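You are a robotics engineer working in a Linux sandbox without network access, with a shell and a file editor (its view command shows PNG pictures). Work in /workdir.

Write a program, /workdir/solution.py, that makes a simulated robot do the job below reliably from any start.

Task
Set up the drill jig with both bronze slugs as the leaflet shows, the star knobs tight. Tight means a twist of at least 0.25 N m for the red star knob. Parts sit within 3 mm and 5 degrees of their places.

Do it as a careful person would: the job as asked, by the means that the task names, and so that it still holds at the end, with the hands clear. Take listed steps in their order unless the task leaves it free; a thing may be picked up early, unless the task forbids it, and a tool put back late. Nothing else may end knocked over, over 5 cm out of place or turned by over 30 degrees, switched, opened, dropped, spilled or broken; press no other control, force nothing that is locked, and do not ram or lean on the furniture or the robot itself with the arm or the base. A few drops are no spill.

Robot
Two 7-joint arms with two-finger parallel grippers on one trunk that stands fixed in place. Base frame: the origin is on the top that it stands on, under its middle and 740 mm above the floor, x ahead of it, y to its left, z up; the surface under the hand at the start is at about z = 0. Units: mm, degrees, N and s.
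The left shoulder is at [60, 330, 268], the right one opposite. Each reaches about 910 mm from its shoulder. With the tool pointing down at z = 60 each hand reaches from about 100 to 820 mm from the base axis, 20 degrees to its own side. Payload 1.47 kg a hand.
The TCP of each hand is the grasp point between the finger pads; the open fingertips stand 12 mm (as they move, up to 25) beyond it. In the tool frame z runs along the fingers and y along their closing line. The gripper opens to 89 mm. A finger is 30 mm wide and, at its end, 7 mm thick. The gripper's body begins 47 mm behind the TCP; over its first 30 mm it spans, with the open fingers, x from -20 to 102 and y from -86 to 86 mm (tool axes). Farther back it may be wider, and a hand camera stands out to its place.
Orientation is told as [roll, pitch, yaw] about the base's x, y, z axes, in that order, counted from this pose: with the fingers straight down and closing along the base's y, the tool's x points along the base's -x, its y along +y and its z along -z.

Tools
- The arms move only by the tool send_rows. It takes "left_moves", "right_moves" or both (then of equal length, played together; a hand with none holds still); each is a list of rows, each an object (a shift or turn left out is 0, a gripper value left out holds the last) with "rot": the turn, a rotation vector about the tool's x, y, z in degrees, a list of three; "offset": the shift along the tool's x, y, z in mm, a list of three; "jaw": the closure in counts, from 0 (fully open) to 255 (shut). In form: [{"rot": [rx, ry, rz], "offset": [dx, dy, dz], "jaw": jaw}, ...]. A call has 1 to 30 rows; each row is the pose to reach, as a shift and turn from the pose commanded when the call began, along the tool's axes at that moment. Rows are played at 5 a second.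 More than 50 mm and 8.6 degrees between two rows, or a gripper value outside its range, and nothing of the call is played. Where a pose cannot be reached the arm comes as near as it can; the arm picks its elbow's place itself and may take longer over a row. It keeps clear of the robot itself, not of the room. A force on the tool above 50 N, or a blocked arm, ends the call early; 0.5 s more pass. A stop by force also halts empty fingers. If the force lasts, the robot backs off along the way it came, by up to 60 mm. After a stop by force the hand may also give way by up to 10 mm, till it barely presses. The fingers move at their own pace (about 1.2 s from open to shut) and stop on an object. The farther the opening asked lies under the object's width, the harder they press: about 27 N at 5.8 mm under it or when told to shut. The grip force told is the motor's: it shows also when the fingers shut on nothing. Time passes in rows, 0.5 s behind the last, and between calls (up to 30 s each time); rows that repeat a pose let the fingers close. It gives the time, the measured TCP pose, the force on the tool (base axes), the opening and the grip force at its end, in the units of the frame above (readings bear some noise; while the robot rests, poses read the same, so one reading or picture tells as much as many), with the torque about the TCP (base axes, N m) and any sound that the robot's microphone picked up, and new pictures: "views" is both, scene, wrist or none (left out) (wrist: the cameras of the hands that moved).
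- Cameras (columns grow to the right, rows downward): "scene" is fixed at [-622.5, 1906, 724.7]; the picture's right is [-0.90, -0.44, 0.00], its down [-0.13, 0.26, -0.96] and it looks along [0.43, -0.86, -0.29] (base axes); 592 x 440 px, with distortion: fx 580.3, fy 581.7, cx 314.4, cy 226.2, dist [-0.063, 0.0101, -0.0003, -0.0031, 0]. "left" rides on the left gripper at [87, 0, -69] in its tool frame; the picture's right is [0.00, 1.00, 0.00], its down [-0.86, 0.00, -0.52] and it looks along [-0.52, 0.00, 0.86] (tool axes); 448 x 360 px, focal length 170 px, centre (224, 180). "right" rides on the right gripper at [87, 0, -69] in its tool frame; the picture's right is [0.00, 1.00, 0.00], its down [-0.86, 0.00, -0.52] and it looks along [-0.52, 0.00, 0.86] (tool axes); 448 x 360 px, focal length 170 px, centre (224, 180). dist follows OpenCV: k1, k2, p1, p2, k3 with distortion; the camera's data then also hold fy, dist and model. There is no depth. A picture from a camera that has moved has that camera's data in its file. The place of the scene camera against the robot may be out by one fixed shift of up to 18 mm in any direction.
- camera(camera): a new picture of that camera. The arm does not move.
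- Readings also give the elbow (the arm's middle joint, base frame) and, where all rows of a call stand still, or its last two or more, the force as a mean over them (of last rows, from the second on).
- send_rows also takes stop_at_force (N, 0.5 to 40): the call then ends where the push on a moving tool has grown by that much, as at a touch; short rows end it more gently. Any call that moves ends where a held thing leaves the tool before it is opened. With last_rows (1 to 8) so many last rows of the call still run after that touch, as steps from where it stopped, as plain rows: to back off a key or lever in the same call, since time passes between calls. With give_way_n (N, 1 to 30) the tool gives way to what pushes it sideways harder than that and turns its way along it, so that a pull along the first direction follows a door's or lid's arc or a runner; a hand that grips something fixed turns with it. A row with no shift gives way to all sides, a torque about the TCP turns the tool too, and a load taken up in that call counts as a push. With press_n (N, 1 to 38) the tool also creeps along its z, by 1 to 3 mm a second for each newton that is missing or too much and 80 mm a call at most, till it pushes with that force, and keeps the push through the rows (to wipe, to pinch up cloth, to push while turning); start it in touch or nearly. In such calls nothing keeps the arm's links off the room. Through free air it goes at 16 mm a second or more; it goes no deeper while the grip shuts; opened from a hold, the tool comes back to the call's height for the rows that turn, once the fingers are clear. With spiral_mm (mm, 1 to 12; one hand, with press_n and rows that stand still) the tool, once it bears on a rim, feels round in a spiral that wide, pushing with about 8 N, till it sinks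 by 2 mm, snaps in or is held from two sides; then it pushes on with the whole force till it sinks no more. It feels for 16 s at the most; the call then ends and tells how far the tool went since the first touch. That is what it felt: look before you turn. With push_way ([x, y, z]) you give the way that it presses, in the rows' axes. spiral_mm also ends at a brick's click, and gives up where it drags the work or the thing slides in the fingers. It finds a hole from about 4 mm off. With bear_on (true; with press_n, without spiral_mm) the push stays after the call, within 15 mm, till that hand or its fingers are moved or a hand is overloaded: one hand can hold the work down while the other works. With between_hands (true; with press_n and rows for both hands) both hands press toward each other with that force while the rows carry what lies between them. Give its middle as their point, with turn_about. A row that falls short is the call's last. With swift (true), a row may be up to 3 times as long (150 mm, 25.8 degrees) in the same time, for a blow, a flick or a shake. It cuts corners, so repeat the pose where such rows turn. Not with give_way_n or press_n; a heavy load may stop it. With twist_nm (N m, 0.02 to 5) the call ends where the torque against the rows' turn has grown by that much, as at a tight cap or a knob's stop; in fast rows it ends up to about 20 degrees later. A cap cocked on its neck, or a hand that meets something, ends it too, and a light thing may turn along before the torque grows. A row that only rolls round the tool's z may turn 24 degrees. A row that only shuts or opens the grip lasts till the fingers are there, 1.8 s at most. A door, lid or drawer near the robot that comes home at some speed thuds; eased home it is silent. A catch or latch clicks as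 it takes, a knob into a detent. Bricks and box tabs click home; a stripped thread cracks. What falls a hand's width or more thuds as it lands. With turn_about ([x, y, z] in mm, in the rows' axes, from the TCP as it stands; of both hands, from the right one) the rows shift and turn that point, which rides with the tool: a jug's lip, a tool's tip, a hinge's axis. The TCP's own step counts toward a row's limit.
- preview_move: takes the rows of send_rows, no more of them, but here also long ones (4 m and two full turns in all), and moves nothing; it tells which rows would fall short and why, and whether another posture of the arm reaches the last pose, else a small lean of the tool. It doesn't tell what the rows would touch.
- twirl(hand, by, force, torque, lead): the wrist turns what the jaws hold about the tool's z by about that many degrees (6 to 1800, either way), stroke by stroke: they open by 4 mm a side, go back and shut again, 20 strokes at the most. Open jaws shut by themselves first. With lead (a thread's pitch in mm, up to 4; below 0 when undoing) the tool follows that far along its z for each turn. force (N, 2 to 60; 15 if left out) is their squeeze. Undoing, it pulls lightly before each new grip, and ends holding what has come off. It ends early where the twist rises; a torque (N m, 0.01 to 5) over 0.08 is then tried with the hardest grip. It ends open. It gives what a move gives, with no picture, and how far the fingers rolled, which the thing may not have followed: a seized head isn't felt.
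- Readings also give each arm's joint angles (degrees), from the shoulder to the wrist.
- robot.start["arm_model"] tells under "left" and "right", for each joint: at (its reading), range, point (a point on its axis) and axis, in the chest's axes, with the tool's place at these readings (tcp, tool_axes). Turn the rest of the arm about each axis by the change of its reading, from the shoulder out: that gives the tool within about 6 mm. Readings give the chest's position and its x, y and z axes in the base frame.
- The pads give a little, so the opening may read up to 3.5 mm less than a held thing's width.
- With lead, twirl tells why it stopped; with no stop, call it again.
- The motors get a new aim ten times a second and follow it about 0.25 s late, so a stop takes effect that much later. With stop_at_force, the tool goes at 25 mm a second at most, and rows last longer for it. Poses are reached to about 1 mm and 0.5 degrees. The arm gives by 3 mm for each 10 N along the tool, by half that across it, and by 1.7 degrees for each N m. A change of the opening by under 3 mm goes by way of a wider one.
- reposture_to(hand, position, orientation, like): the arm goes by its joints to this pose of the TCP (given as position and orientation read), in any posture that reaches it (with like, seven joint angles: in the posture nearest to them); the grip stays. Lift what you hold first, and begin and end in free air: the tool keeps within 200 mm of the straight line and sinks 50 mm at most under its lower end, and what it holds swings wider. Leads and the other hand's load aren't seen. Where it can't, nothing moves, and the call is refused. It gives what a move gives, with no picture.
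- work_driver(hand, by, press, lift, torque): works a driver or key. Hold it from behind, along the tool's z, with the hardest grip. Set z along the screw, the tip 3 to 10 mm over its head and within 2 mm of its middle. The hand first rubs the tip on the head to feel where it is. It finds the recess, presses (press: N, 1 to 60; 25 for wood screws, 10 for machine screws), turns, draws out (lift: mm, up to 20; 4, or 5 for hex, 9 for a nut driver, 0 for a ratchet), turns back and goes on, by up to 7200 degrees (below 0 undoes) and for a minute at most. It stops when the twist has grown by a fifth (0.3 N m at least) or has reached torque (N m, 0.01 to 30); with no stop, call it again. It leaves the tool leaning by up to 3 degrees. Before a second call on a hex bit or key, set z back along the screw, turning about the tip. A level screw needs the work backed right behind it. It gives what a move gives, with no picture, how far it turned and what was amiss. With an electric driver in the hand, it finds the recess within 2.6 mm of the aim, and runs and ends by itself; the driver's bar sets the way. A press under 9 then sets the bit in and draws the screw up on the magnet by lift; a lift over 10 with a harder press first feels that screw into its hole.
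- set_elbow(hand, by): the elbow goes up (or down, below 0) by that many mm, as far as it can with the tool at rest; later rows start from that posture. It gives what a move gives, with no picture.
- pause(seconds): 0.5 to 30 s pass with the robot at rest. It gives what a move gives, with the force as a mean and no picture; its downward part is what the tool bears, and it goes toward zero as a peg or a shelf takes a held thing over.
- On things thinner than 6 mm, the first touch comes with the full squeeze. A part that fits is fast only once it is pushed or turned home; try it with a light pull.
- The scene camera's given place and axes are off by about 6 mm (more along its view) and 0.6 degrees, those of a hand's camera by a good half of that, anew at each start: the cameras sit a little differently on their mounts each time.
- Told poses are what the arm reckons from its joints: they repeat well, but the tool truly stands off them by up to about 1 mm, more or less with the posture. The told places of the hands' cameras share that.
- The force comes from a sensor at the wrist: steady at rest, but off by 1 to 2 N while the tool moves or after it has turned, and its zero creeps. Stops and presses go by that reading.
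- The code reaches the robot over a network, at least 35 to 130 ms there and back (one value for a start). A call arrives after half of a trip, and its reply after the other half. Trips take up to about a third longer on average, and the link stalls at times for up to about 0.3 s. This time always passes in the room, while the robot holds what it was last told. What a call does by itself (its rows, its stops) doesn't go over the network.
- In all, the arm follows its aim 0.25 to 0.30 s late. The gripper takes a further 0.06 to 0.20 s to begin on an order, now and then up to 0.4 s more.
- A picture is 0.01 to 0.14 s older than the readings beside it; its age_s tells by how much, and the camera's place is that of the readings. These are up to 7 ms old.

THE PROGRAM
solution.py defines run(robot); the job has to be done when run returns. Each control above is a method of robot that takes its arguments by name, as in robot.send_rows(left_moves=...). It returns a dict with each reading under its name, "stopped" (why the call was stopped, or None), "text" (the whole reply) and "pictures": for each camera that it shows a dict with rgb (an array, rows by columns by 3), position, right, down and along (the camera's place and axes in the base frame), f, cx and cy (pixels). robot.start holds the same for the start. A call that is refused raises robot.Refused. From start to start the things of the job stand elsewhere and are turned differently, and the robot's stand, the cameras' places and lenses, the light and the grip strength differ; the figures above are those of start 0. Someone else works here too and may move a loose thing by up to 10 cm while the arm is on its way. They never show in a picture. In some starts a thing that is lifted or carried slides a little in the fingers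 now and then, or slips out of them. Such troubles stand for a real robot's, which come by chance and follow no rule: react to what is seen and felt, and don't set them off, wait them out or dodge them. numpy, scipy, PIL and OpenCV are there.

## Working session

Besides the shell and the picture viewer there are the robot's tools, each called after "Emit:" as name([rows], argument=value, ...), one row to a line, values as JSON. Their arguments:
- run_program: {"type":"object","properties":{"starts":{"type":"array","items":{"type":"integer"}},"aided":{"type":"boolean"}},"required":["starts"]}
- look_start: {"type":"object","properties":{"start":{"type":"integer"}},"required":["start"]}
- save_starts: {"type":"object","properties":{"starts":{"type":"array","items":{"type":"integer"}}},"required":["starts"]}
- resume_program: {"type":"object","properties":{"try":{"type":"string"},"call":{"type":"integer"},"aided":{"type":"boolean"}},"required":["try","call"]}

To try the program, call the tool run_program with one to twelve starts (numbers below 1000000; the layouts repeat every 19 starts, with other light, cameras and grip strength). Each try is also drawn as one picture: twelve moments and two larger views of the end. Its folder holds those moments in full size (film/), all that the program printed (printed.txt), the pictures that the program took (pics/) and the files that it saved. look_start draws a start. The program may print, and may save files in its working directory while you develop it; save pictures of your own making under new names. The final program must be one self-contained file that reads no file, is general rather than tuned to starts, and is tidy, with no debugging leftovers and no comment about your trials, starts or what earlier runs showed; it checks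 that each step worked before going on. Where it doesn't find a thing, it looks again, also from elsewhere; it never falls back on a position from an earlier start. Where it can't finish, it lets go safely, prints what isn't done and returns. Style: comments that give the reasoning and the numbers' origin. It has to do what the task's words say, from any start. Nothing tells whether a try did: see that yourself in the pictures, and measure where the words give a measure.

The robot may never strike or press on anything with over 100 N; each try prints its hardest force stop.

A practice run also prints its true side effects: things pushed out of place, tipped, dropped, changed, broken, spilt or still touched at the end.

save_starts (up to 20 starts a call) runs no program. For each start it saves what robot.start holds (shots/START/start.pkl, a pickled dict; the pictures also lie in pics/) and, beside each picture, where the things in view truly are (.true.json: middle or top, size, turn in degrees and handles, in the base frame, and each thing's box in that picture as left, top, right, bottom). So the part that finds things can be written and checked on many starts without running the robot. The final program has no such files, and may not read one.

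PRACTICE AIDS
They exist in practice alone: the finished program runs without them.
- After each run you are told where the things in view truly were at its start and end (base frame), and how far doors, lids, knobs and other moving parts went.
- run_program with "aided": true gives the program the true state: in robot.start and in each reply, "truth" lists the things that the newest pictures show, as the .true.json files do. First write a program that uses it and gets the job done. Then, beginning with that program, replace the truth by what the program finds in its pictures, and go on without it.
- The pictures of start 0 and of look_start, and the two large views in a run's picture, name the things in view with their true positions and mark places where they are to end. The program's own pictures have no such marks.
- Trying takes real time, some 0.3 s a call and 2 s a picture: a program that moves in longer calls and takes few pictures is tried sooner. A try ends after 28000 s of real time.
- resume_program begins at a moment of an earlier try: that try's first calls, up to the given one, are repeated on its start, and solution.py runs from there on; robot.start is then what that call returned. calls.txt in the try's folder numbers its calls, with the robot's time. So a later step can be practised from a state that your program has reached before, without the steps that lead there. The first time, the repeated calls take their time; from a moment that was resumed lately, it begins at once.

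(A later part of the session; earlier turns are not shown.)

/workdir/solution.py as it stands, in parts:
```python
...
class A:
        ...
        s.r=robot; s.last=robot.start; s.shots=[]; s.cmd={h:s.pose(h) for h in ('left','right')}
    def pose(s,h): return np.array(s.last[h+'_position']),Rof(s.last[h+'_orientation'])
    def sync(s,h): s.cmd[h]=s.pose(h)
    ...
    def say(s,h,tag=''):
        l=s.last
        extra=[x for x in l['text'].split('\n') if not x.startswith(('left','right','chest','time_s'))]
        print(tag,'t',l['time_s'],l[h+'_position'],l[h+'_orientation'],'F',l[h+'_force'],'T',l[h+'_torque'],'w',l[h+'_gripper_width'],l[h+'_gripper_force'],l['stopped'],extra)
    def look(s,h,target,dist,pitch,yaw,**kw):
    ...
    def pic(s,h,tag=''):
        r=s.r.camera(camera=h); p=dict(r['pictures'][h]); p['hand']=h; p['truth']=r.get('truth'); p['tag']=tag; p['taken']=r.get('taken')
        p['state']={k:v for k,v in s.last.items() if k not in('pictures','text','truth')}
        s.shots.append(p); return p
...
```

Emit:
run_program(starts=[0], aided=true)

```text
start 0: the program ran to its end; ended at 85 s after 88 calls; force stops 1, the hardest at 54 N; side effects: none; picture: runs/004_start0/film.png
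truly, at the start (base frame, mm): white seat ring middle [470.0, 205.0, 19.0], turned -90.0 degrees; bronze slug middle [260.0, 373.0, 26.0], turned 111.0 degrees; rest pillar middle [160.0, -67.0, 31.0], turned -48.0 degrees; blue jig leaf middle [263.0, 108.0, 14.0], turned 55.0 degrees; black drill guide middle [156.0, 346.0, 11.0], turned -37.0 degrees; thick washer middle [255.0, 205.0, 18.0], turned -90.0 degrees; white seat ring middle [280.0, -1.0, 19.0], turned -134.0 degrees; bronze slug middle [254.0, -302.0, 26.0], turned -147.0 degrees; blue jig leaf middle [478.0, -283.0, 14.0], turned -108.0 degrees; thick washer middle [255.0, -145.0, 18.0], turned -90.0 degrees; red star knob middle [333.0, 358.0, 20.0], turned -7.0 degrees; red star knob middle [466.0, -160.0, 20.0], turned -155.0 degrees; jig base middle [410.0, 30.0, 51.0], turned -90.0 degrees; jig kit board middle [370.0, 30.0, 10.0], turned -90.0 degrees; drill jig leaflet middle [638.0, 30.0, 133.0], turned -90.0 degrees
truly, at the end (base frame, mm): white seat ring middle [470.0, 205.0, 19.0], turned -90.0 degrees; bronze slug middle [260.0, 373.0, 26.0], turned 111.0 degrees; rest pillar middle [160.0, -67.0, 31.0], turned -48.0 degrees; blue jig leaf middle [263.0, 108.0, 14.0], turned 55.0 degrees; black drill guide middle [156.0, 346.0, 11.0], turned -37.0 degrees; thick washer middle [255.0, 205.0, 18.0], turned -90.0 degrees; white seat ring middle [280.0, -1.0, 19.0], turned -134.0 degrees; bronze slug middle [254.0, -302.0, 26.0], turned -147.0 degrees; rest pillar middle [157.0, 141.0, 31.0], turned -178.0 degrees; blue jig leaf middle [478.0, -283.0, 14.0], turned -108.0 degrees; black drill guide middle [163.0, -47.0, 11.0], turned 74.0 degrees; thick washer middle [255.0, -145.0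, 18.0], turned -90.0 degrees; red star knob middle [333.0, 358.0, 20.0], turned -7.0 degrees; red star knob middle [466.0, -160.0, 20.0], turned -155.0 degrees; address label middle [264.0, -470.0, 75.0], turned -90.0 degrees; label feeder middle [301.0, -470.0, 38.0], turned -90.0 degrees
8.8 0.1 None []
go [133.  -67.  102.7] t 46.7 [312.6, 293.1, 77.7] [0.1, -11.0, -90.7] F [-0.7, 0.3, -3.0] T [-0.13, -0.14, 0.03] w 88.8 0.0 None []
go [317.7  -1.   42. ] t 49.7 [364.7, 148.4, 27.7] [0.2, 36.0, -90.0] F [0.6, 1.1, -2.6] T [0.17, 0.02, 0.06] w 88.8 0.0 stopped in row 7 (right hand): the force on the tool passed its limit at 54 N (the readings are from after the stop); the commanded pose is now the measured one ['stops so far: 1, the hardest at 54 N', 'stopped in row 7 (right hand): the force on the tool passed its limit at 54 N (the readings are from after the stop); the commanded pose is now the measured one']
go [253.   -1.   90.7] t 53.9 [253.7, -0.4, 90.5] [-0.1, -19.8, 0.0] F [-0.6, 0.7, 0.9] T [-0.08, -0.05, -0.04] w 88.8 0.0 None ['stops so far: 1, the hardest at 54 N']
go [300.7 108.   37. ] t 56.7 [300.6, 108.3, 36.0] [0.1, 28.3, 0.1] F [1.1, 0.0, -0.7] T [0.02, 0.18, -0.01] w 88.8 0.0 None ['stops so far: 1, the hardest at 54 N']
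go [236.  108.   85.7] t 59.5 [235.9, 108.7, 84.7] [-0.3, -20.1, -0.2] F [-0.6, 0.3, 0.8] T [-0.03, -0.05, -0.02] w 88.8 0.2 None ['stops so far: 1, the hardest at 54 N']
go [ 292.7 -145.    41. ] t 62.5 [292.3, -144.7, 41.0] [0.1, 27.8, -0.2] F [0.8, 0.4, -0.8] T [-0.03, 0.14, 0.02] w 88.8 0.0 None ['stops so far: 1, the hardest at 54 N']
go [ 228.  -145.    89.7] t 66.1 [227.5, -144.8, 89.1] [0.1, -20.0, -0.3] F [-0.4, 0.4, 0.7] T [-0.05, -0.02, -0.02] w 88.8 0.1 None ['stops so far: 1, the hardest at 54 N']
go [ 503.7 -160.    43. ] t 69.3 [503.0, -160.6, 42.2] [0.0, 28.3, -0.3] F [1.0, 0.0, -1.1] T [0.0, 0.2, 0.0] w 88.8 0.0 None ['stops so far: 1, the hardest at 54 N']
go [ 439.  -160.    91.7] t 72.1 [438.2, -160.2, 90.6] [0.2, -20.1, -0.2] F [-0.5, 0.3, 0.9] T [-0.05, -0.04, -0.02] w 88.8 0.1 None ['stops so far: 1, the hardest at 54 N']
go [ 291.7 -302.    49. ] t 74.9 [290.5, -301.2, 49.0] [0.2, 28.0, 0.1] F [0.6, -0.1, -1.2] T [0.02, 0.15, -0.01] w 88.8 0.0 None ['stops so far: 1, the hardest at 54 N']
go [ 227.  -302.    97.7] t 78.0 [253.1, -301.5, 93.3] [-0.2, 0.0, -0.2] F [0.0, 0.4, 0.0] T [-0.05, -0.01, -0.01] w 88.8 0.1 None ['stops so far: 1, the hardest at 54 N']
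go [236. 346.  64.] t 82.6 [237.1, 344.8, 63.5] [0.0, 27.9, 0.0] F [0.3, 0.5, 0.0] T [-0.07, 0.05, 0.04] w 88.8 0.0 None ['stops so far: 1, the hardest at 54 N']
go [172.7 346.  101.3] t 84.6 [212.9, 346.2, 78.2] [-0.2, 13.0, 0.0] F [0.2, 0.4, -0.1] T [-0.07, 0.04, 0.02] w 88.8 0.0 None ['stops so far: 1, the hardest at 54 N']
```

```bash
cd /workdir; cut -c1-330 runs/004_start0/printed.txt | head -48
```

```text
go [400 -50 200] t 3.5 [400.0, -50.2, 200.6] [-0.1, 0.0, 0.0] F [0.4, 0.0, -0.1] T [0.01, 0.03, 0.0] w 88.8 0.0 None []
 t 4.6 [399.7, -50.5, 200.1] [0.0, 0.0, 0.0] F [0.3, 0.3, -0.3] T [-0.05, 0.03, 0.0] w 88.8 0.1 None []
 t 5.6 [399.7, -50.5, 200.2] [0.0, 0.0, 0.0] F [0.2, 0.2, -0.3] T [-0.03, 0.01, 0.01] w 88.8 0.1 None []
go [400 -50 200] t 6.4 [399.7, -50.5, 200.2] [0.0, 0.0, 0.0] F [0.1, 0.3, -0.3] T [-0.04, 0.0, 0.0] w 88.8 0.0 None []
go [400 -50 200] t 7.6 [399.7, -50.5, 200.1] [0.0, 0.0, 0.0] F [0.2, 0.2, -0.1] T [-0.03, 0.03, 0.01] w 72.0 0.0 None []
go [400 -50 200] t 8.8 [399.7, -50.5, 200.1] [0.0, 0.0, 0.0] F [-0.1, 0.2, 0.0] T [-0.03, -0.02, 0.01] w 54.0 0.0 None []
go [400 -50 200] t 9.8 [399.4, -50.4, 199.8] [0.0, 0.0, 0.0] F [0.2, 0.3, -0.2] T [-0.04, 0.02, 0.01] w 44.0 0.1 None []
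go [400 -50 200] t 10.8 [399.4, -50.4, 199.8] [0.0, 0.0, 0.0] F [0.3, 0.2, -0.3] T [-0.03, 0.03, 0.0] w 32.8 0.1 None []
go [400 -50 200] t 12.1 [399.4, -50.4, 199.8] [0.0, 0.0, 0.0] F [0.1, 0.4, -0.2] T [-0.05, 0.01, 0.0] w 22.8 0.1 None []
go [400 -50 200] t 13.3 [399.4, -50.4, 199.7] [0.0, 0.0, 0.0] F [0.2, 0.2, -0.2] T [-0.02, 0.02, 0.0] w 12.0 0.0 None []
go [400 -50 200] t 14.3 [399.5, -50.4, 199.7] [0.0, 0.0, 0.0] F [0.3, 0.1, -0.3] T [-0.01, 0.03, 0.0] w 0.0 21.9 None []

right hand would fall short: row 1 (row 1: joint 7 at its end (1 is at the shoulder); short by 0.0 mm and 10.0 degrees; another posture of the arm reaches the last pose)
go [400 -50 200] t 16.3 [399.5, -50.4, 199.6] [0.0, 0.0, 0.0] F [0.1, 0.0, -0.2] T [0.01, -0.01, 0.0] w 88.8 0.0 None []
go [447.   30.  124.7] t 17.9 [446.8, 30.1, 124.4] [-0.1, 30.0, -0.2] F [1.4, 0.0, -1.3] T [0.02, 0.27, -0.01] w 88.8 0.1 None []
go [393.7  30.  130.2] t 19.5 [394.0, 29.6, 129.9] [-0.2, 0.0, 0.0] F [0.0, 0.3, -0.2] T [-0.04, 0.0, 0.0] w 88.8 0.0 None []
go [413.6  33.6 150.2] t 21.5 [413.6, 33.5, 150.0] [-0.1, 14.8, 45.1] F [1.2, -0.5, 1.0] T [0.09, 0.14, -0.06] w 88.8 0.1 None []
go [410.   35.1 150.2] t 24.8 [407.8, 34.9, 149.8] [-0.3, 14.8, 89.6] F [1.1, -0.5, 2.4] T [0.16, 0.17, -0.05] w 88.8 0.0 None []
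go [406.4  33.6 150.2] t 25.6 [407.7, 34.8, 149.9] [-0.4, 14.9, 89.5] F [1.1, -0.3, 2.4] T [0.12, 0.17, -0.05] w 88.8 0.0 None []
go [415.5  30.  150.2] t 26.4 [407.7, 34.8, 149.8] [-0.4, 14.9, 89.5] F [1.2, -0.3, 2.4] T [0.13, 0.18, -0.05] w 88.8 0.2 None []
go [410.   13.  227.1] t 29.6 [390.7, 46.9, 226.1] [-5.5, 14.9, -1.7] F [0.7, 0.1, -0.7] T [-0.03, 0.12, 0.0] w 88.8 0.1 None []
go [358.2 -21.8 171.1] t 31.9 [356.9, 93.8, 165.3] [-3.5, -13.6, -44.9] F [-0.8, 0.4, -1.4] T [-0.08, -0.15, 0.03] w 88.8 0.0 None []
go [413.6  26.4 150.2] t 35.1 [404.2, 36.7, 149.4] [3.8, 11.5, -134.6] F [-0.8, 1.2, -4.2] T [-0.1, -0.25, -0.04] w 88.8 0.1 None []
go [410.   24.9 150.2] t 37.1 [402.7, 40.3, 149.8] [5.1, 15.1, -179.3] F [-0.9, 1.0, -3.8] T [-0.16, -0.31, -0.02] w 88.8 0.1 None []
go [401.9  38.1 207.8] t 39.1 [415.8, 53.0, 206.0] [3.8, 11.3, -134.6] F [-0.8, 1.0, -3.8] T [-0.07, -0.26, -0.03] w 88.8 0.0 None []
go [339.   30.  150.3] t 41.3 [408.5, 110.9, 143.0] [0.0, -20.0, -90.4] F [-0.9, 0.1, -2.7] T [-0.14, -0.14, 0.06] w 88.8 0.0 None []
go [197.7 -67.   54. ] t 44.2 [312.2, 243.8, 34.8] [0.1, 23.0, -90.5] F [0.3, 1.0, -3.7] T [0.11, 0.03, 0.02] w 88.8 0.1 None []
go [133.  -67.  102.7] t 46.7 [312.6, 293.1, 77.7] [0.1, -11.0, -90.7] F [-0.7, 0.3, -3.0] T [-0.13, -0.14, 0.03] w 88.8 0.0 None []
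go [317.7  -1.   42. ] t 49.7 [364.7, 148.4, 27.7] [0.2, 36.0, -90.0] F [0.6, 1.1, -2.6] T [0.17, 0.02, 0.06] w 88.8 0.0 stopped in row 7 (right hand): the force on the tool passed its limit at 54 N (the readings are from after the stop); the commanded pose is now the measured one ['stops so far: 1, the hardest at 54 N', 'stoppe
go [253.   -1.   90.7] t 53.9 [253.7, -0.4, 90.5] [-0.1, -19.8, 0.0] F [-0.6, 0.7, 0.9] T [-0.08, -0.05, -0.04] w 88.8 0.0 None ['stops so far: 1, the hardest at 54 N']
go [300.7 108.   37. ] t 56.7 [300.6, 108.3, 36.0] [0.1, 28.3, 0.1] F [1.1, 0.0, -0.7] T [0.02, 0.18, -0.01] w 88.8 0.0 None ['stops so far: 1, the hardest at 54 N']
go [236.  108.   85.7] t 59.5 [235.9, 108.7, 84.7] [-0.3, -20.1, -0.2] F [-0.6, 0.3, 0.8] T [-0.03, -0.05, -0.02] w 88.8 0.2 None ['stops so far: 1, the hardest at 54 N']
go [ 292.7 -145.    41. ] t 62.5 [292.3, -144.7, 41.0] [0.1, 27.8, -0.2] F [0.8, 0.4, -0.8] T [-0.03, 0.14, 0.02] w 88.8 0.0 None ['stops so far: 1, the hardest at 54 N']
go [ 228.  -145.    89.7] t 66.1 [227.5, -144.8, 89.1] [0.1, -20.0, -0.3] F [-0.4, 0.4, 0.7] T [-0.05, -0.02, -0.02] w 88.8 0.1 None ['stops so far: 1, the hardest at 54 N']
go [ 503.7 -160.    43. ] t 69.3 [503.0, -160.6, 42.2] [0.0, 28.3, -0.3] F [1.0, 0.0, -1.1] T [0.0, 0.2, 0.0] w 88.8 0.0 None ['stops so far: 1, the hardest at 54 N']
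go [ 439.  -160.    91.7] t 72.1 [438.2, -160.2, 90.6] [0.2, -20.1, -0.2] F [-0.5, 0.3, 0.9] T [-0.05, -0.04, -0.02] w 88.8 0.1 None ['stops so far: 1, the hardest at 54 N']
go [ 291.7 -302.    49. ] t 74.9 [290.5, -301.2, 49.0] [0.2, 28.0, 0.1] F [0.6, -0.1, -1.2] T [0.02, 0.15, -0.01] w 88.8 0.0 None ['stops so far: 1, the hardest at 54 N']
go [ 227.  -302.    97.7] t 78.0 [253.1, -301.5, 93.3] [-0.2, 0.0, -0.2] F [0.0, 0.4, 0.0] T [-0.05, -0.01, -0.01] w 88.8 0.1 None ['stops so far: 1, the hardest at 54 N']
go [236. 346.  64.] t 82.6 [237.1, 344.8, 63.5] [0.0, 27.9, 0.0] F [0.3, 0.5, 0.0] T [-0.07, 0.05, 0.04] w 88.8 0.0 None ['stops so far: 1, the hardest at 54 N']
go [172.7 346.  101.3] t 84.6 [212.9, 346.2, 78.2] [-0.2, 13.0, 0.0] F [0.2, 0.4, -0.1] T [-0.07, 0.04, 0.02] w 88.8 0.0 None ['stops so far: 1, the hardest at 54 N']
```

```bash
cd /workdir; cat > dev/tools.py <<'EOF'
import pickle,cv2,numpy as np
def load(run,n='shots.pkl'):
    import glob
    return pickle.load(open(glob.glob(f'/workdir/runs/{run}*/{n}')[0],'rb'))
def proj(p,X):
    d=np.asarray(X,float)-p['position']; w=d@p['along']
    return np.stack([d@p['right']/w*p['f']+p['cx'],d@p['down']/w*p['f']+p['cy']],-1)
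def crop(p,X,half=45,size=330):
    u,v=proj(p,X); k=size/(2*half)
    M=np.array([[-k,0,size/2+k*u],[0,-k,size/2+k*v]])
    return cv2.warpAffine(p['rgb'],M,(size,size),flags=cv2.INTER_CUBIC)
def sheet(ims,cols,name='/workdir/v/a.png',labels=None):
    ims=[np.ascontiguousarray(i).copy() for i in ims]
    if labels:
        for i,l in zip(ims,labels): cv2.putText(i,str(l),(3,14),0,0.45,(255,255,0),1)
    while len(ims)%cols: ims.append(ims[0]*0)
    cv2.imwrite(name,np.vstack([np.hstack(ims[i:i+cols]) for i in range(0,len(ims),cols)])[:,:,::-1])
EOF
python3 - <<'EOF'
import sys; sys.path.insert(0,'dev')
from tools import *
s=load('004'); print(len(s))
T=[[160,-67,31],[280,-1,19],[263,108,14],[255,-145,18],[466,-160,20],[254,-302,26]]
ims=[crop(s[20+2*i+j],T[i],half=70 if i==2 else 35,size=300) for i in range(1,6) for j in range(2)]
ims+= [crop(s[32+j],[156,346,11],35,300) for j in range(2)]
sheet(ims,4)
sheet([s[i]['rgb'][::-1,::-1] for i in (0,4,7)],3,'v/b.png')
EOF
```

```text
34
```

View /workdir/v/a.png

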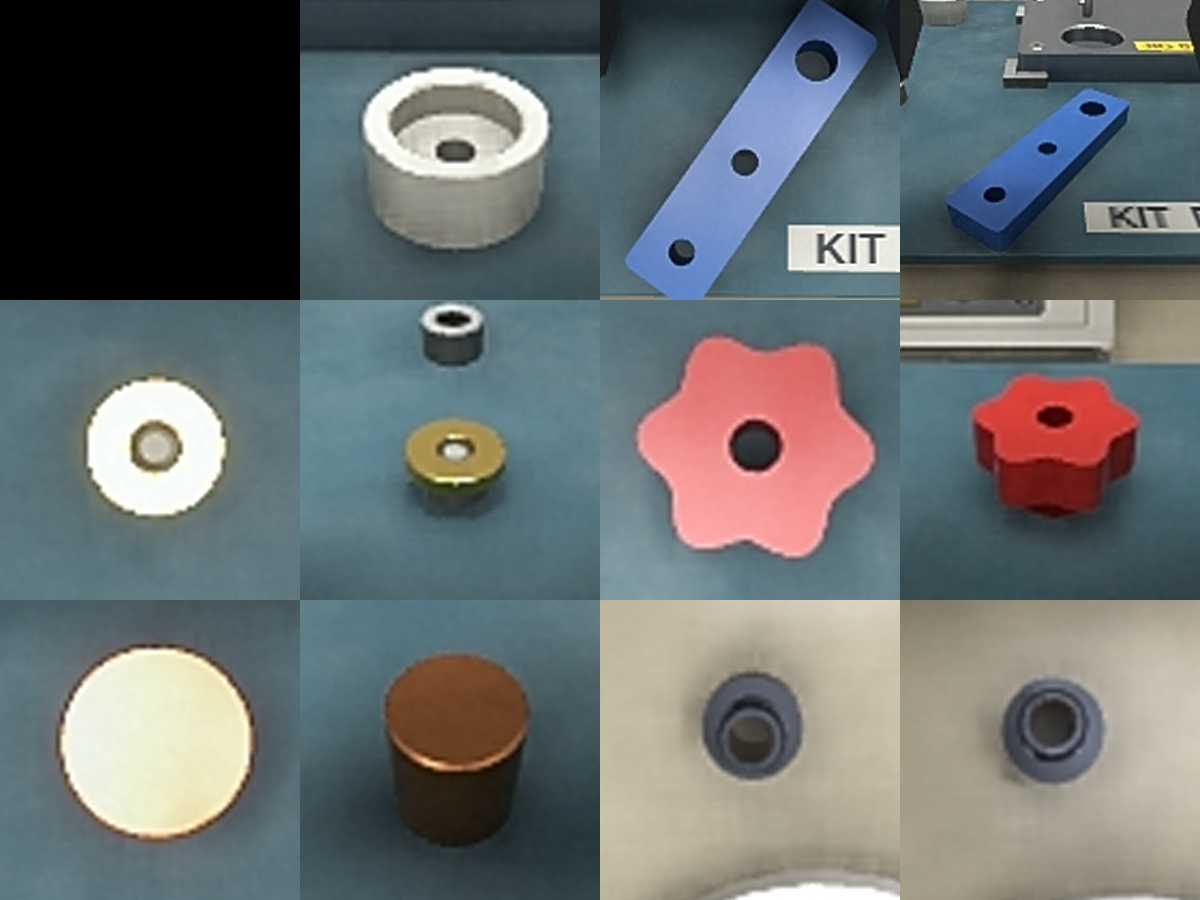

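View /workdir/v/b.png

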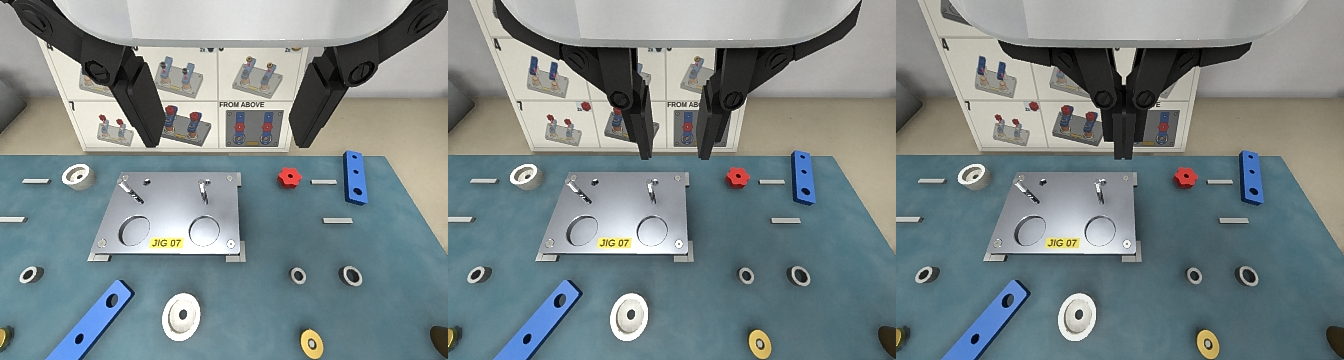

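```bash
cd /workdir; cat > dev/base.py <<'EOF'
import numpy as np, pickle, time
from scipy.spatial.transform import Rotation as Rot
R0=np.diag([-1.,1,-1])
def Rof(o): return Rot.from_euler('xyz',o,degrees=True).as_matrix()@R0
def Oof(R): return Rot.from_matrix(R@R0).as_euler('xyz',degrees=True)
CAMP=np.array([87.,0,-69]); CAMA=np.array([-0.5166,0,0.8562])
SH={'left':np.array([60.,330]),'right':np.array([60.,-330])}
class A:
    def __init__(s,robot):
        s.r=robot; s.last=robot.start; s.shots=[]; s.cmd={h:s.pose(h) for h in ('left','right')}; s.log=[]; s.verbose=True
    def pose(s,h): return np.array(s.last[h+'_position']),Rof(s.last[h+'_orientation'])
    def sync(s,h): s.cmd[h]=s.pose(h)
    def rows(s,h,poses,jaw=None,say=False,**kw):
        for i in range(0,len(poses),30):
            p0,Ra=s.cmd[h]; ch=poses[i:i+30]
            rows=[dict(offset=list(Ra.T@(p-p0)),rot=list(Rot.from_matrix(Ra.T@R).as_rotvec(degrees=True))) for p,R in ch]
            if jaw is not None:
                for r in rows: r['jaw']=jaw
            s.last=s.r.send_rows(**{h+'_moves':rows},**kw); s.cmd[h]=ch[-1]
            s.log.append({k:v for k,v in s.last.items() if k not in('pictures','truth')})
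            p,R=s.pose(h)
            short='short' in s.last['text']
            if s.last['stopped'] or short or 'press_n' in kw or 'give_way_n' in kw:
                s.sync(h); s.say(h,f'END {np.round(poses[-1][0],1)}'); return False
        if say: s.say(h,f'go {np.round(poses[-1][0],1)}')
        return True
    def go(s,h,p,o=None,step=45,hold=0,**kw):
        p0,Ra=s.cmd[h]; Rb=Ra if o is None else Rof(o) if np.ndim(o)==1 else o
        d=np.array(p)-p0; rv=Rot.from_matrix(Ra.T@Rb).as_rotvec(degrees=True)
        n=int(max(1,np.ceil(np.linalg.norm(d)/step),np.ceil(np.linalg.norm(rv)/8)))
        P=[(p0+d*(i+1)/n,Ra@Rot.from_rotvec(rv*(i+1)/n,degrees=True).as_matrix()) for i in range(n)]
        return s.rows(h,P+[P[-1]]*hold,**kw)
    def cyl(s,h,p,R):
        d=p[:2]-SH[h]; phi=np.degrees(np.arctan2(d[1],d[0])); o=Oof(R)
        return np.array([phi,np.hypot(*d),p[2],o[0],o[1],(o[2]-phi)%360])
    def travel(s,h,p,o,**kw):
        a=s.cyl(h,*s.cmd[h]); b=s.cyl(h,np.array(p,float),Rof(o))
        j7=s.last[h+'_joint angles'][6]; est=180-j7 if h=='right' else 180+j7
        a[5]+=360*np.round((est-a[5])/360)
        def at(t):
            c=a+(b-a)*t
            return np.array([*(SH[h]+c[1]*np.array([np.cos(np.radians(c[0])),np.sin(np.radians(c[0]))])),c[2]]),Rof([c[3],c[4],c[5]+c[0]])
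        d=b-a; n=int(max(1,np.ceil(np.linalg.norm([np.radians(d[0])*max(a[1],b[1]),d[1],d[2]])/45),np.ceil(np.linalg.norm([d[3],d[4],d[5]+d[0]])/8)))
        P=[at((i+1)/n) for i in range(n)]
        for i in range(0,n,20):
            if not s.rows(h,P[i:i+20]+([P[-1]] if i+20>=n else []),**kw): return False
        return True
    def say(s,h,tag=''):
        if not s.verbose: return
        l=s.last; keys=[k for k in l]
        extra=[x for x in l['text'].split('\n') if x.split(':')[0] not in keys and 'joints allow' not in x and 'stops so far' not in x]
        print(tag,'t',l['time_s'],l[h+'_position'],l[h+'_orientation'],'F',l[h+'_force'],'T',l[h+'_torque'],'w',l[h+'_gripper_width'],l[h+'_gripper_force'],extra or '')
    def pic(s,h,tag=''):
        r=s.r.camera(camera=h); p=dict(r['pictures'][h]); p['hand']=h; p['truth']=r.get('truth'); p['tag']=tag
        p['state']={k:v for k,v in s.last.items() if k not in('pictures','text','truth')}
        s.shots.append(p); return p
    def save(s,n='shots.pkl'): pickle.dump(s.shots,open(n,'wb')); pickle.dump((s.log,s.r.start['arm_model']),open('log.pkl','wb'))
    def known(s):
        out=[]
        for T in [s.r.start['truth']]+[p['truth'] or [] for p in s.shots]:
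            for t in T:
                out=[o for o in out if not(o['name']==t['name'] and np.linalg.norm(np.subtract(o['centre'],t['centre']))<15)]+[t]
        return out
PARK={'left':([220,640,300],[0,0,180]),'right':([220,-640,300],[0,0,180])}
EOF
cat dev/base.py > solution.py; cat >> solution.py <<'EOF'
def run(robot):
    a=A(robot); t0=time.time()
    B=np.array([t for t in robot.start['truth'] if t['name']=='jig base'][0]['centre']); B[2]=0
    def rad(h,p): return np.linalg.norm(np.array(p[:2])-SH[h])
    def arm(p):
        c=[h for h in SH if 230<rad(h,p)<690]
        return min(c,key=lambda h:rad(h,p)) if c else None
    def psi(h,p,yaw): return a.cyl(h,np.array(p,float),Rof([0,0,yaw]))[5]
    def park(h):
        p,R=a.cmd[h]; a.go(h,[p[0],p[1],max(p[2],250)]); a.travel(h,*PARK[h])
    park('left')
    for h in ('right','left'):
        if h=='left': park('right')
        if rad(h,B)<650:
            for k,ps in enumerate((45,135,225,315)):
                yaw=ps+a.cyl(h,B,R0)[0]
                a.travel(h,B+[0,0,150 if k%2 else 135],[0,0,yaw]); a.pic(h,'cal')
            a.travel(h,B+[-30,0,230],[0,20,yaw-45]); a.pic(h,'cal')
        for xr,yaw,sg in ((-160,90,1),(30,-90,-1)):
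            for yr in np.arange(-420,421,140)[::sg]:
                p=B+[xr,yr+sg*30,150]
                g=min(SH,key=lambda g:rad(g,p))
                if g!=h: continue
                d=p[:2]-SH[h]; p[:2]=SH[h]+d*max(1,260/np.linalg.norm(d))
                a.travel(h,p,[0,0,yaw]); a.pic(h,'survey')
    print('survey',time.time()-t0,len(a.shots))
    things=[t for t in a.known() if t['name'].split()[-1] in ('ring','slug','pillar','leaf','guide','washer','knob')]
    for h in ('left','right'):
        if h=='right': park('left')
        for i,t in enumerate(sorted([t for t in things if arm(t['centre'])==h],key=lambda t:t['centre'][1])):
            c=np.array(t['centre']); z=130 if (abs(c[0]-B[0])<120 and abs(c[1]-B[1])<130) else 112
            p0,R=a.cmd[h]; a.go(h,[p0[0],p0[1],150])
            for k,ps in enumerate((135,225) if i%2 else (225,135)):
                yaw=ps+a.cyl(h,c,R0)[0]
                if k==0: a.travel(h,[c[0],c[1],150],[0,0,yaw])
                a.travel(h,[c[0],c[1],z],[0,0,yaw]); a.pic(h,('close',t))
    print('done',time.time()-t0,len(a.shots),len(things),[t['centre'] for t in things if not arm(t['centre'])])
    a.save()
EOF
```

```text
(no output)
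```

Emit:
run_program(starts=[0,10], aided=true)

```text
start 0: the program ran to its end; ended at 185 s after 138 calls; force stops 0; side effects: none; picture: runs/005_start0/film.png
truly, at the start (base frame, mm): white seat ring middle [470.0, 205.0, 19.0], turned -90.0 degrees; bronze slug middle [260.0, 373.0, 26.0], turned 111.0 degrees; rest pillar middle [160.0, -67.0, 31.0], turned -48.0 degrees; blue jig leaf middle [263.0, 108.0, 14.0], turned 55.0 degrees; black drill guide middle [156.0, 346.0, 11.0], turned -37.0 degrees; thick washer middle [255.0, 205.0, 18.0], turned -90.0 degrees; white seat ring middle [280.0, -1.0, 19.0], turned -134.0 degrees; bronze slug middle [254.0, -302.0, 26.0], turned -147.0 degrees; blue jig leaf middle [478.0, -283.0, 14.0], turned -108.0 degrees; thick washer middle [255.0, -145.0, 18.0], turned -90.0 degrees; red star knob middle [333.0, 358.0, 20.0], turned -7.0 degrees; red star knob middle [466.0, -160.0, 20.0], turned -155.0 degrees; jig base middle [410.0, 30.0, 51.0], turned -90.0 degrees; jig kit board middle [370.0, 30.0, 10.0], turned -90.0 degrees; drill jig leaflet middle [638.0, 30.0, 133.0], turned -90.0 degrees
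truly, at the end (base frame, mm): white seat ring middle [470.0, 205.0, 19.0], turned -90.0 degrees; bronze slug middle [260.0, 373.0, 26.0], turned 111.0 degrees; rest pillar middle [160.0, -67.0, 31.0], turned -48.0 degrees; blue jig leaf middle [263.0, 108.0, 14.0], turned 55.0 degrees; black drill guide middle [156.0, 346.0, 11.0], turned -37.0 degrees; thick washer middle [255.0, 205.0, 18.0], turned -90.0 degrees; white seat ring middle [280.0, -1.0, 19.0], turned -134.0 degrees; bronze slug middle [254.0, -302.0, 26.0], turned -147.0 degrees; rest pillar middle [157.0, 141.0, 31.0], turned -178.0 degrees; blue jig leaf middle [478.0, -283.0, 14.0], turned -108.0 degrees; black drill guide middle [163.0, -47.0, 11.0], turned 74.0 degrees; thick washer middle [255.0, -145.0, 18.0], turned -90.0 degrees; red star knob middle [333.0, 358.0, 20.0], turned -7.0 degrees; red star knob middle [466.0, -160.0, 20.0], turned -155.0 degrees; jig kit board middle [370.0, 30.0, 10.0], turned -90.0 degrees; jig base middle [410.0, 30.0, 51.0], turned -90.0 degrees
truly, parts that move: brown mailer left outer wall turns from 90 (shut) to 0 (open) degrees: 0 at the start, 0 to 0 on the way, 0 at the end; brown mailer left lid wing turns from 90 (shut) to 0 (open) degrees: 0 at the start, 0 to 0 on the way, 0 at the end; brown mailer left back ear turns from 90 (shut) to 0 (open) degrees: 0 at the start, 0 to 0 on the way, 0 at the end; brown mailer left inner wall turns from 90 (shut) to 0 (open) degrees: 0 at the start, 0 to 0 on the way, 0 at the end; brown mailer left wall top turns from 90 (shut) to 0 (open) degrees: 0 at the start, 0 to 0 on the way, 0 at the end
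survey 96.7303512096405 24
END [156. 346. 150.] t 183.2 [160.1, 214.7, 149.6] [0.3, 0.0, -145.4] F [-1.1, 1.0, -4.3] T [-0.13, -0.2, 0.01] w 88.8 0.1 
END [156. 346. 112.] t 183.9 [160.1, 214.7, 149.7] [0.1, 0.1, -145.4] F [-1.2, 0.8, -4.2] T [-0.11, -0.21, 0.02] w 88.8 0.0 
END [156. 346. 112.] t 184.8 [159.3, 219.0, 148.7] [0.1, 0.1, -142.6] F [-1.3, 1.0, -4.1] T [-0.13, -0.23, 0.02] w 88.8 0.0 
done 200.72838616371155 50 14 [[260.0, 373.0, 26.0]]

start 10: the program ran to its end; ended at 191 s after 144 calls; force stops 0; side effects: none; picture: runs/005_start10/film.png
truly, at the start (base frame, mm): white seat ring middle [284.0, 40.0, 19.0], turned -3.0 degrees; bronze slug middle [176.0, -40.0, 15.0], turned -85.0 degrees; rest pillar middle [205.0, 123.0, 31.0], turned -1.0 degrees; blue jig leaf middle [449.0, 344.0, 18.0], turned 17.0 degrees; black drill guide middle [575.0, 298.0, 11.0], turned 90.0 degrees; thick washer middle [255.0, 205.0, 18.0], turned -90.0 degrees; white seat ring middle [272.0, -34.0, 19.0], turned -15.0 degrees; bronze slug middle [377.0, -305.0, 26.0], turned -165.0 degrees; rest pillar middle [140.0, -154.0, 31.0], turned -28.0 degrees; blue jig leaf middle [402.0, -158.0, 14.0], turned 135.0 degrees; black drill guide middle [497.0, -121.0, 19.0], turned -71.0 degrees; thick washer middle [255.0, -145.0, 18.0], turned -90.0 degrees; red star knob middle [325.0, 246.0, 20.0], turned -145.0 degrees; red star knob middle [256.0, -304.0, 20.0], turned -156.0 degrees; jig base middle [410.0, 30.0, 51.0], turned -90.0 degrees; jig kit board middle [370.0, 30.0, 10.0], turned -90.0 degrees
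truly, at the end (base frame, mm): white seat ring middle [284.0, 40.0, 19.0], turned -3.0 degrees; bronze slug middle [176.0, -40.0, 15.0], turned -85.0 degrees; rest pillar middle [205.0, 123.0, 31.0], turned -1.0 degrees; blue jig leaf middle [449.0, 344.0, 18.0], turned 17.0 degrees; black drill guide middle [575.0, 298.0, 11.0], turned 90.0 degrees; thick washer middle [255.0, 205.0, 18.0], turned -90.0 degrees; white seat ring middle [272.0, -34.0, 19.0], turned -15.0 degrees; bronze slug middle [377.0, -305.0, 26.0], turned -165.0 degrees; rest pillar middle [140.0, -154.0, 31.0], turned -28.0 degrees; blue jig leaf middle [402.0, -158.0, 14.0], turned 135.0 degrees; black drill guide middle [497.0, -121.0, 19.0], turned -71.0 degrees; thick washer middle [255.0, -145.0, 18.0], turned -90.0 degrees; red star knob middle [325.0, 246.0, 20.0], turned -145.0 degrees; red star knob middle [256.0, -304.0, 20.0], turned -156.0 degrees; jig kit board middle [370.0, 30.0, 10.0], turned -90.0 degrees; jig base middle [410.0, 30.0, 51.0], turned -90.0 degrees
truly, parts that move: brown mailer left wall top turns from 90 (shut) to 0 (open) degrees: 0 at the start, 0 to 0 on the way, 0 at the end; brown mailer left inner wall turns from 90 (shut) to 0 (open) degrees: 0 at the start, 0 to 0 on the way, 0 at the end
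survey 95.27807569503784 24
END [ 140. -154.  150.] t 100.6 [238.2, -284.5, 149.3] [-0.1, 0.0, 61.2] F [0.0, 0.0, 0.2] T [-0.01, -0.01, 0.01] w 88.8 0.0 
END [ 140. -154.  112.] t 101.4 [238.0, -284.6, 149.1] [0.0, 0.0, 61.1] F [0.0, -0.5, 0.3] T [0.07, -0.01, 0.0] w 88.8 0.0 
END [ 140. -154.  112.] t 102.2 [238.0, -284.6, 149.1] [0.0, 0.0, 61.1] F [-0.1, 0.0, 0.3] T [0.01, -0.03, 0.01] w 88.8 0.1 
done 206.53601574897766 52 14 []
```

```bash
cd /workdir; python3 - <<'EOF'
import sys; sys.path.insert(0,'dev')
from tools import *
for r in ('005_start0','005_start10'):
    log,am=load(r,'log.pkl')
    for l in log:
        x=[t for t in l['text'].split('\n') if 'short' in t]
        if x: print(l['time_s'],x[0][:260], l['right_joint angles'])
s=load('005_start0')
for p in s[::2]:
    h=p['hand'];st=p['state']; print(h,st[h+'_position'],st[h+'_orientation'][2],np.round(st[h+'_joint angles']).astype(int))
EOF
```

```text
183.2 right hand out of reach, approached as far as the arm can: row 2 (row 2: the arm would meet the other arm; short by 8.0 mm and 0.0 degrees) [-45.4, -42.8, 110.2, 100.9, 43.0, 68.4, 17.6]
183.9 right hand out of reach, approached as far as the arm can: row 1 (row 1: the arm would meet the other arm; short by 34.0 mm and 1.0 degrees) [-45.2, -42.7, 110.1, 101.2, 43.1, 68.2, 17.5]
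184.8 right hand out of reach, approached as far as the arm can: row 1 (row 1: the arm would meet the other arm; short by 7.0 mm and 5.0 degrees) [-46.2, -42.9, 111.1, 100.2, 43.0, 68.2, 15.1]
100.6 left hand out of reach, approached as far as the arm can: row 1 (row 1: the arm would meet the other arm; short by 12.0 mm and 0.0 degrees) [-59.0, -25.3, -2.9, 129.4, -1.4, 76.0, -61.3]
101.4 left hand out of reach, approached as far as the arm can: row 1 (row 1: the arm would meet the other arm; short by 43.0 mm and 2.0 degrees) [-59.0, -25.3, -2.9, 129.4, -1.4, 76.0, -61.3]
102.2 left hand out of reach, approached as far as the arm can: row 1 (row 1: the arm would meet the other arm; short by 16.0 mm and 8.0 degrees) [-59.0, -25.3, -2.9, 129.4, -1.4, 76.0, -61.3]
right [409.9, 30.2, 134.9] 90.7 [ 39  13   7 118  -2  50 137]
right [410.3, 30.0, 134.8] -89.2 [ 22  14  25 118  -8  50 -40]
right [380.3, 30.0, 230.2] -44.2 [   6    4   34  114   20   66 -104]
right [285.1, -199.9, 149.6] 90.0 [-23 -58  51 160  44  72  83]
right [440.4, -140.4, 150.0] -90.1 [-23  -4  49 133   4  49 -66]
right [440.0, -420.6, 149.5] -90.2 [ -38  -10   24  140    5   49 -107]
left [410.0, 30.0, 149.4] 94.5 [ 154  -11 -111  125  -13   52  -35]
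left [409.9, 30.2, 149.6] -85.8 [ 155  -10 -112  126  -12   51  144]
left [249.4, 60.0, 149.7] 89.9 [ 169   46 -118  148   44   65  -71]
left [319.2, 343.5, 149.9] 89.9 [ 140   47 -143  162   30   62 -118]
left [440.6, 419.9, 149.8] -90.1 [  82   49 -104  136   51   70   37]
left [439.9, 139.8, 149.7] -90.0 [ 111   60 -100  128   60   79   73]
left [254.4, -302.3, 111.5] 152.1 [76 45 -4 71  3 64 43]
left [262.7, 108.0, 112.3] 87.5 [ 44 -23   4 160   2  43 -47]
left [254.7, 205.0, 112.2] -167.8 [ 22 -42  13 172  11  50  36]
left [470.2, 204.8, 112.0] 118.0 [ 33   2 -16 135   1  42 -46]
left [332.4, 357.8, 112.4] -129.0 [ 17 -32 -25 164 -18  46  59]
right [477.8, -283.5, 112.3] -128.8 [-32   1  38 137  -1  42 -44]
right [466.3, -159.8, 111.6] 157.7 [-18   6  41 133  -6  43  49]
right [255.0, -145.0, 112.3] -91.6 [  4 -40  44 164  34  52 -71]
right [160.6, -67.3, 112.1] -155.9 [  7 -56  64 159  54  67   3]
right [162.9, -47.2, 111.7] -64.9 [ 16 -37  56 158  39  53 -75]
right [279.5, -1.5, 112.3] -168.8 [-31 -40  84 138  48  58   9]
right [157.5, 140.9, 111.7] -56.6 [-39 -26 113 122  32  52 -68]
right [160.1, 214.7, 149.7] -145.4 [-45 -43 110 101  43  68  18]
```

```bash
cd /workdir; python3 - <<'EOF'
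import sys; sys.path.insert(0,'dev')
from tools import *
ims=[];lab=[]
for r in ('005_start0','005_start10'):
    for p in load(r):
        if p['tag'][0]=='close' and p['tag'][1]['name'].split()[-1] in ('pillar','guide') or (r[-2:]=='10' and p['tag'][0]=='close' and p['tag'][1]['tilt']==90):
            t=p['tag'][1]; ims.append(crop(p,t['centre'],34,272)); lab.append(f"{t['centre']} {t['tilt']}")
sheet(ims,6,labels=lab)
s=load('005_start0')
def ortho(p,z,x0,x1,y0,y1,k):
    X,Y=np.meshgrid(np.arange(x1,x0,-1/k),np.arange(y1,y0,-1/k),indexing='ij')
    uv=proj(p,np.stack([X,Y,np.full_like(X,z)],-1)).astype('f4')
    return cv2.remap(p['rgb'],uv[...,0],uv[...,1],cv2.INTER_CUBIC)
sheet([ortho(s[i],28,330,490,-90,150,3) for i in (0,2)],2,'v/b.png')
EOF
```

```text
(no output)
```

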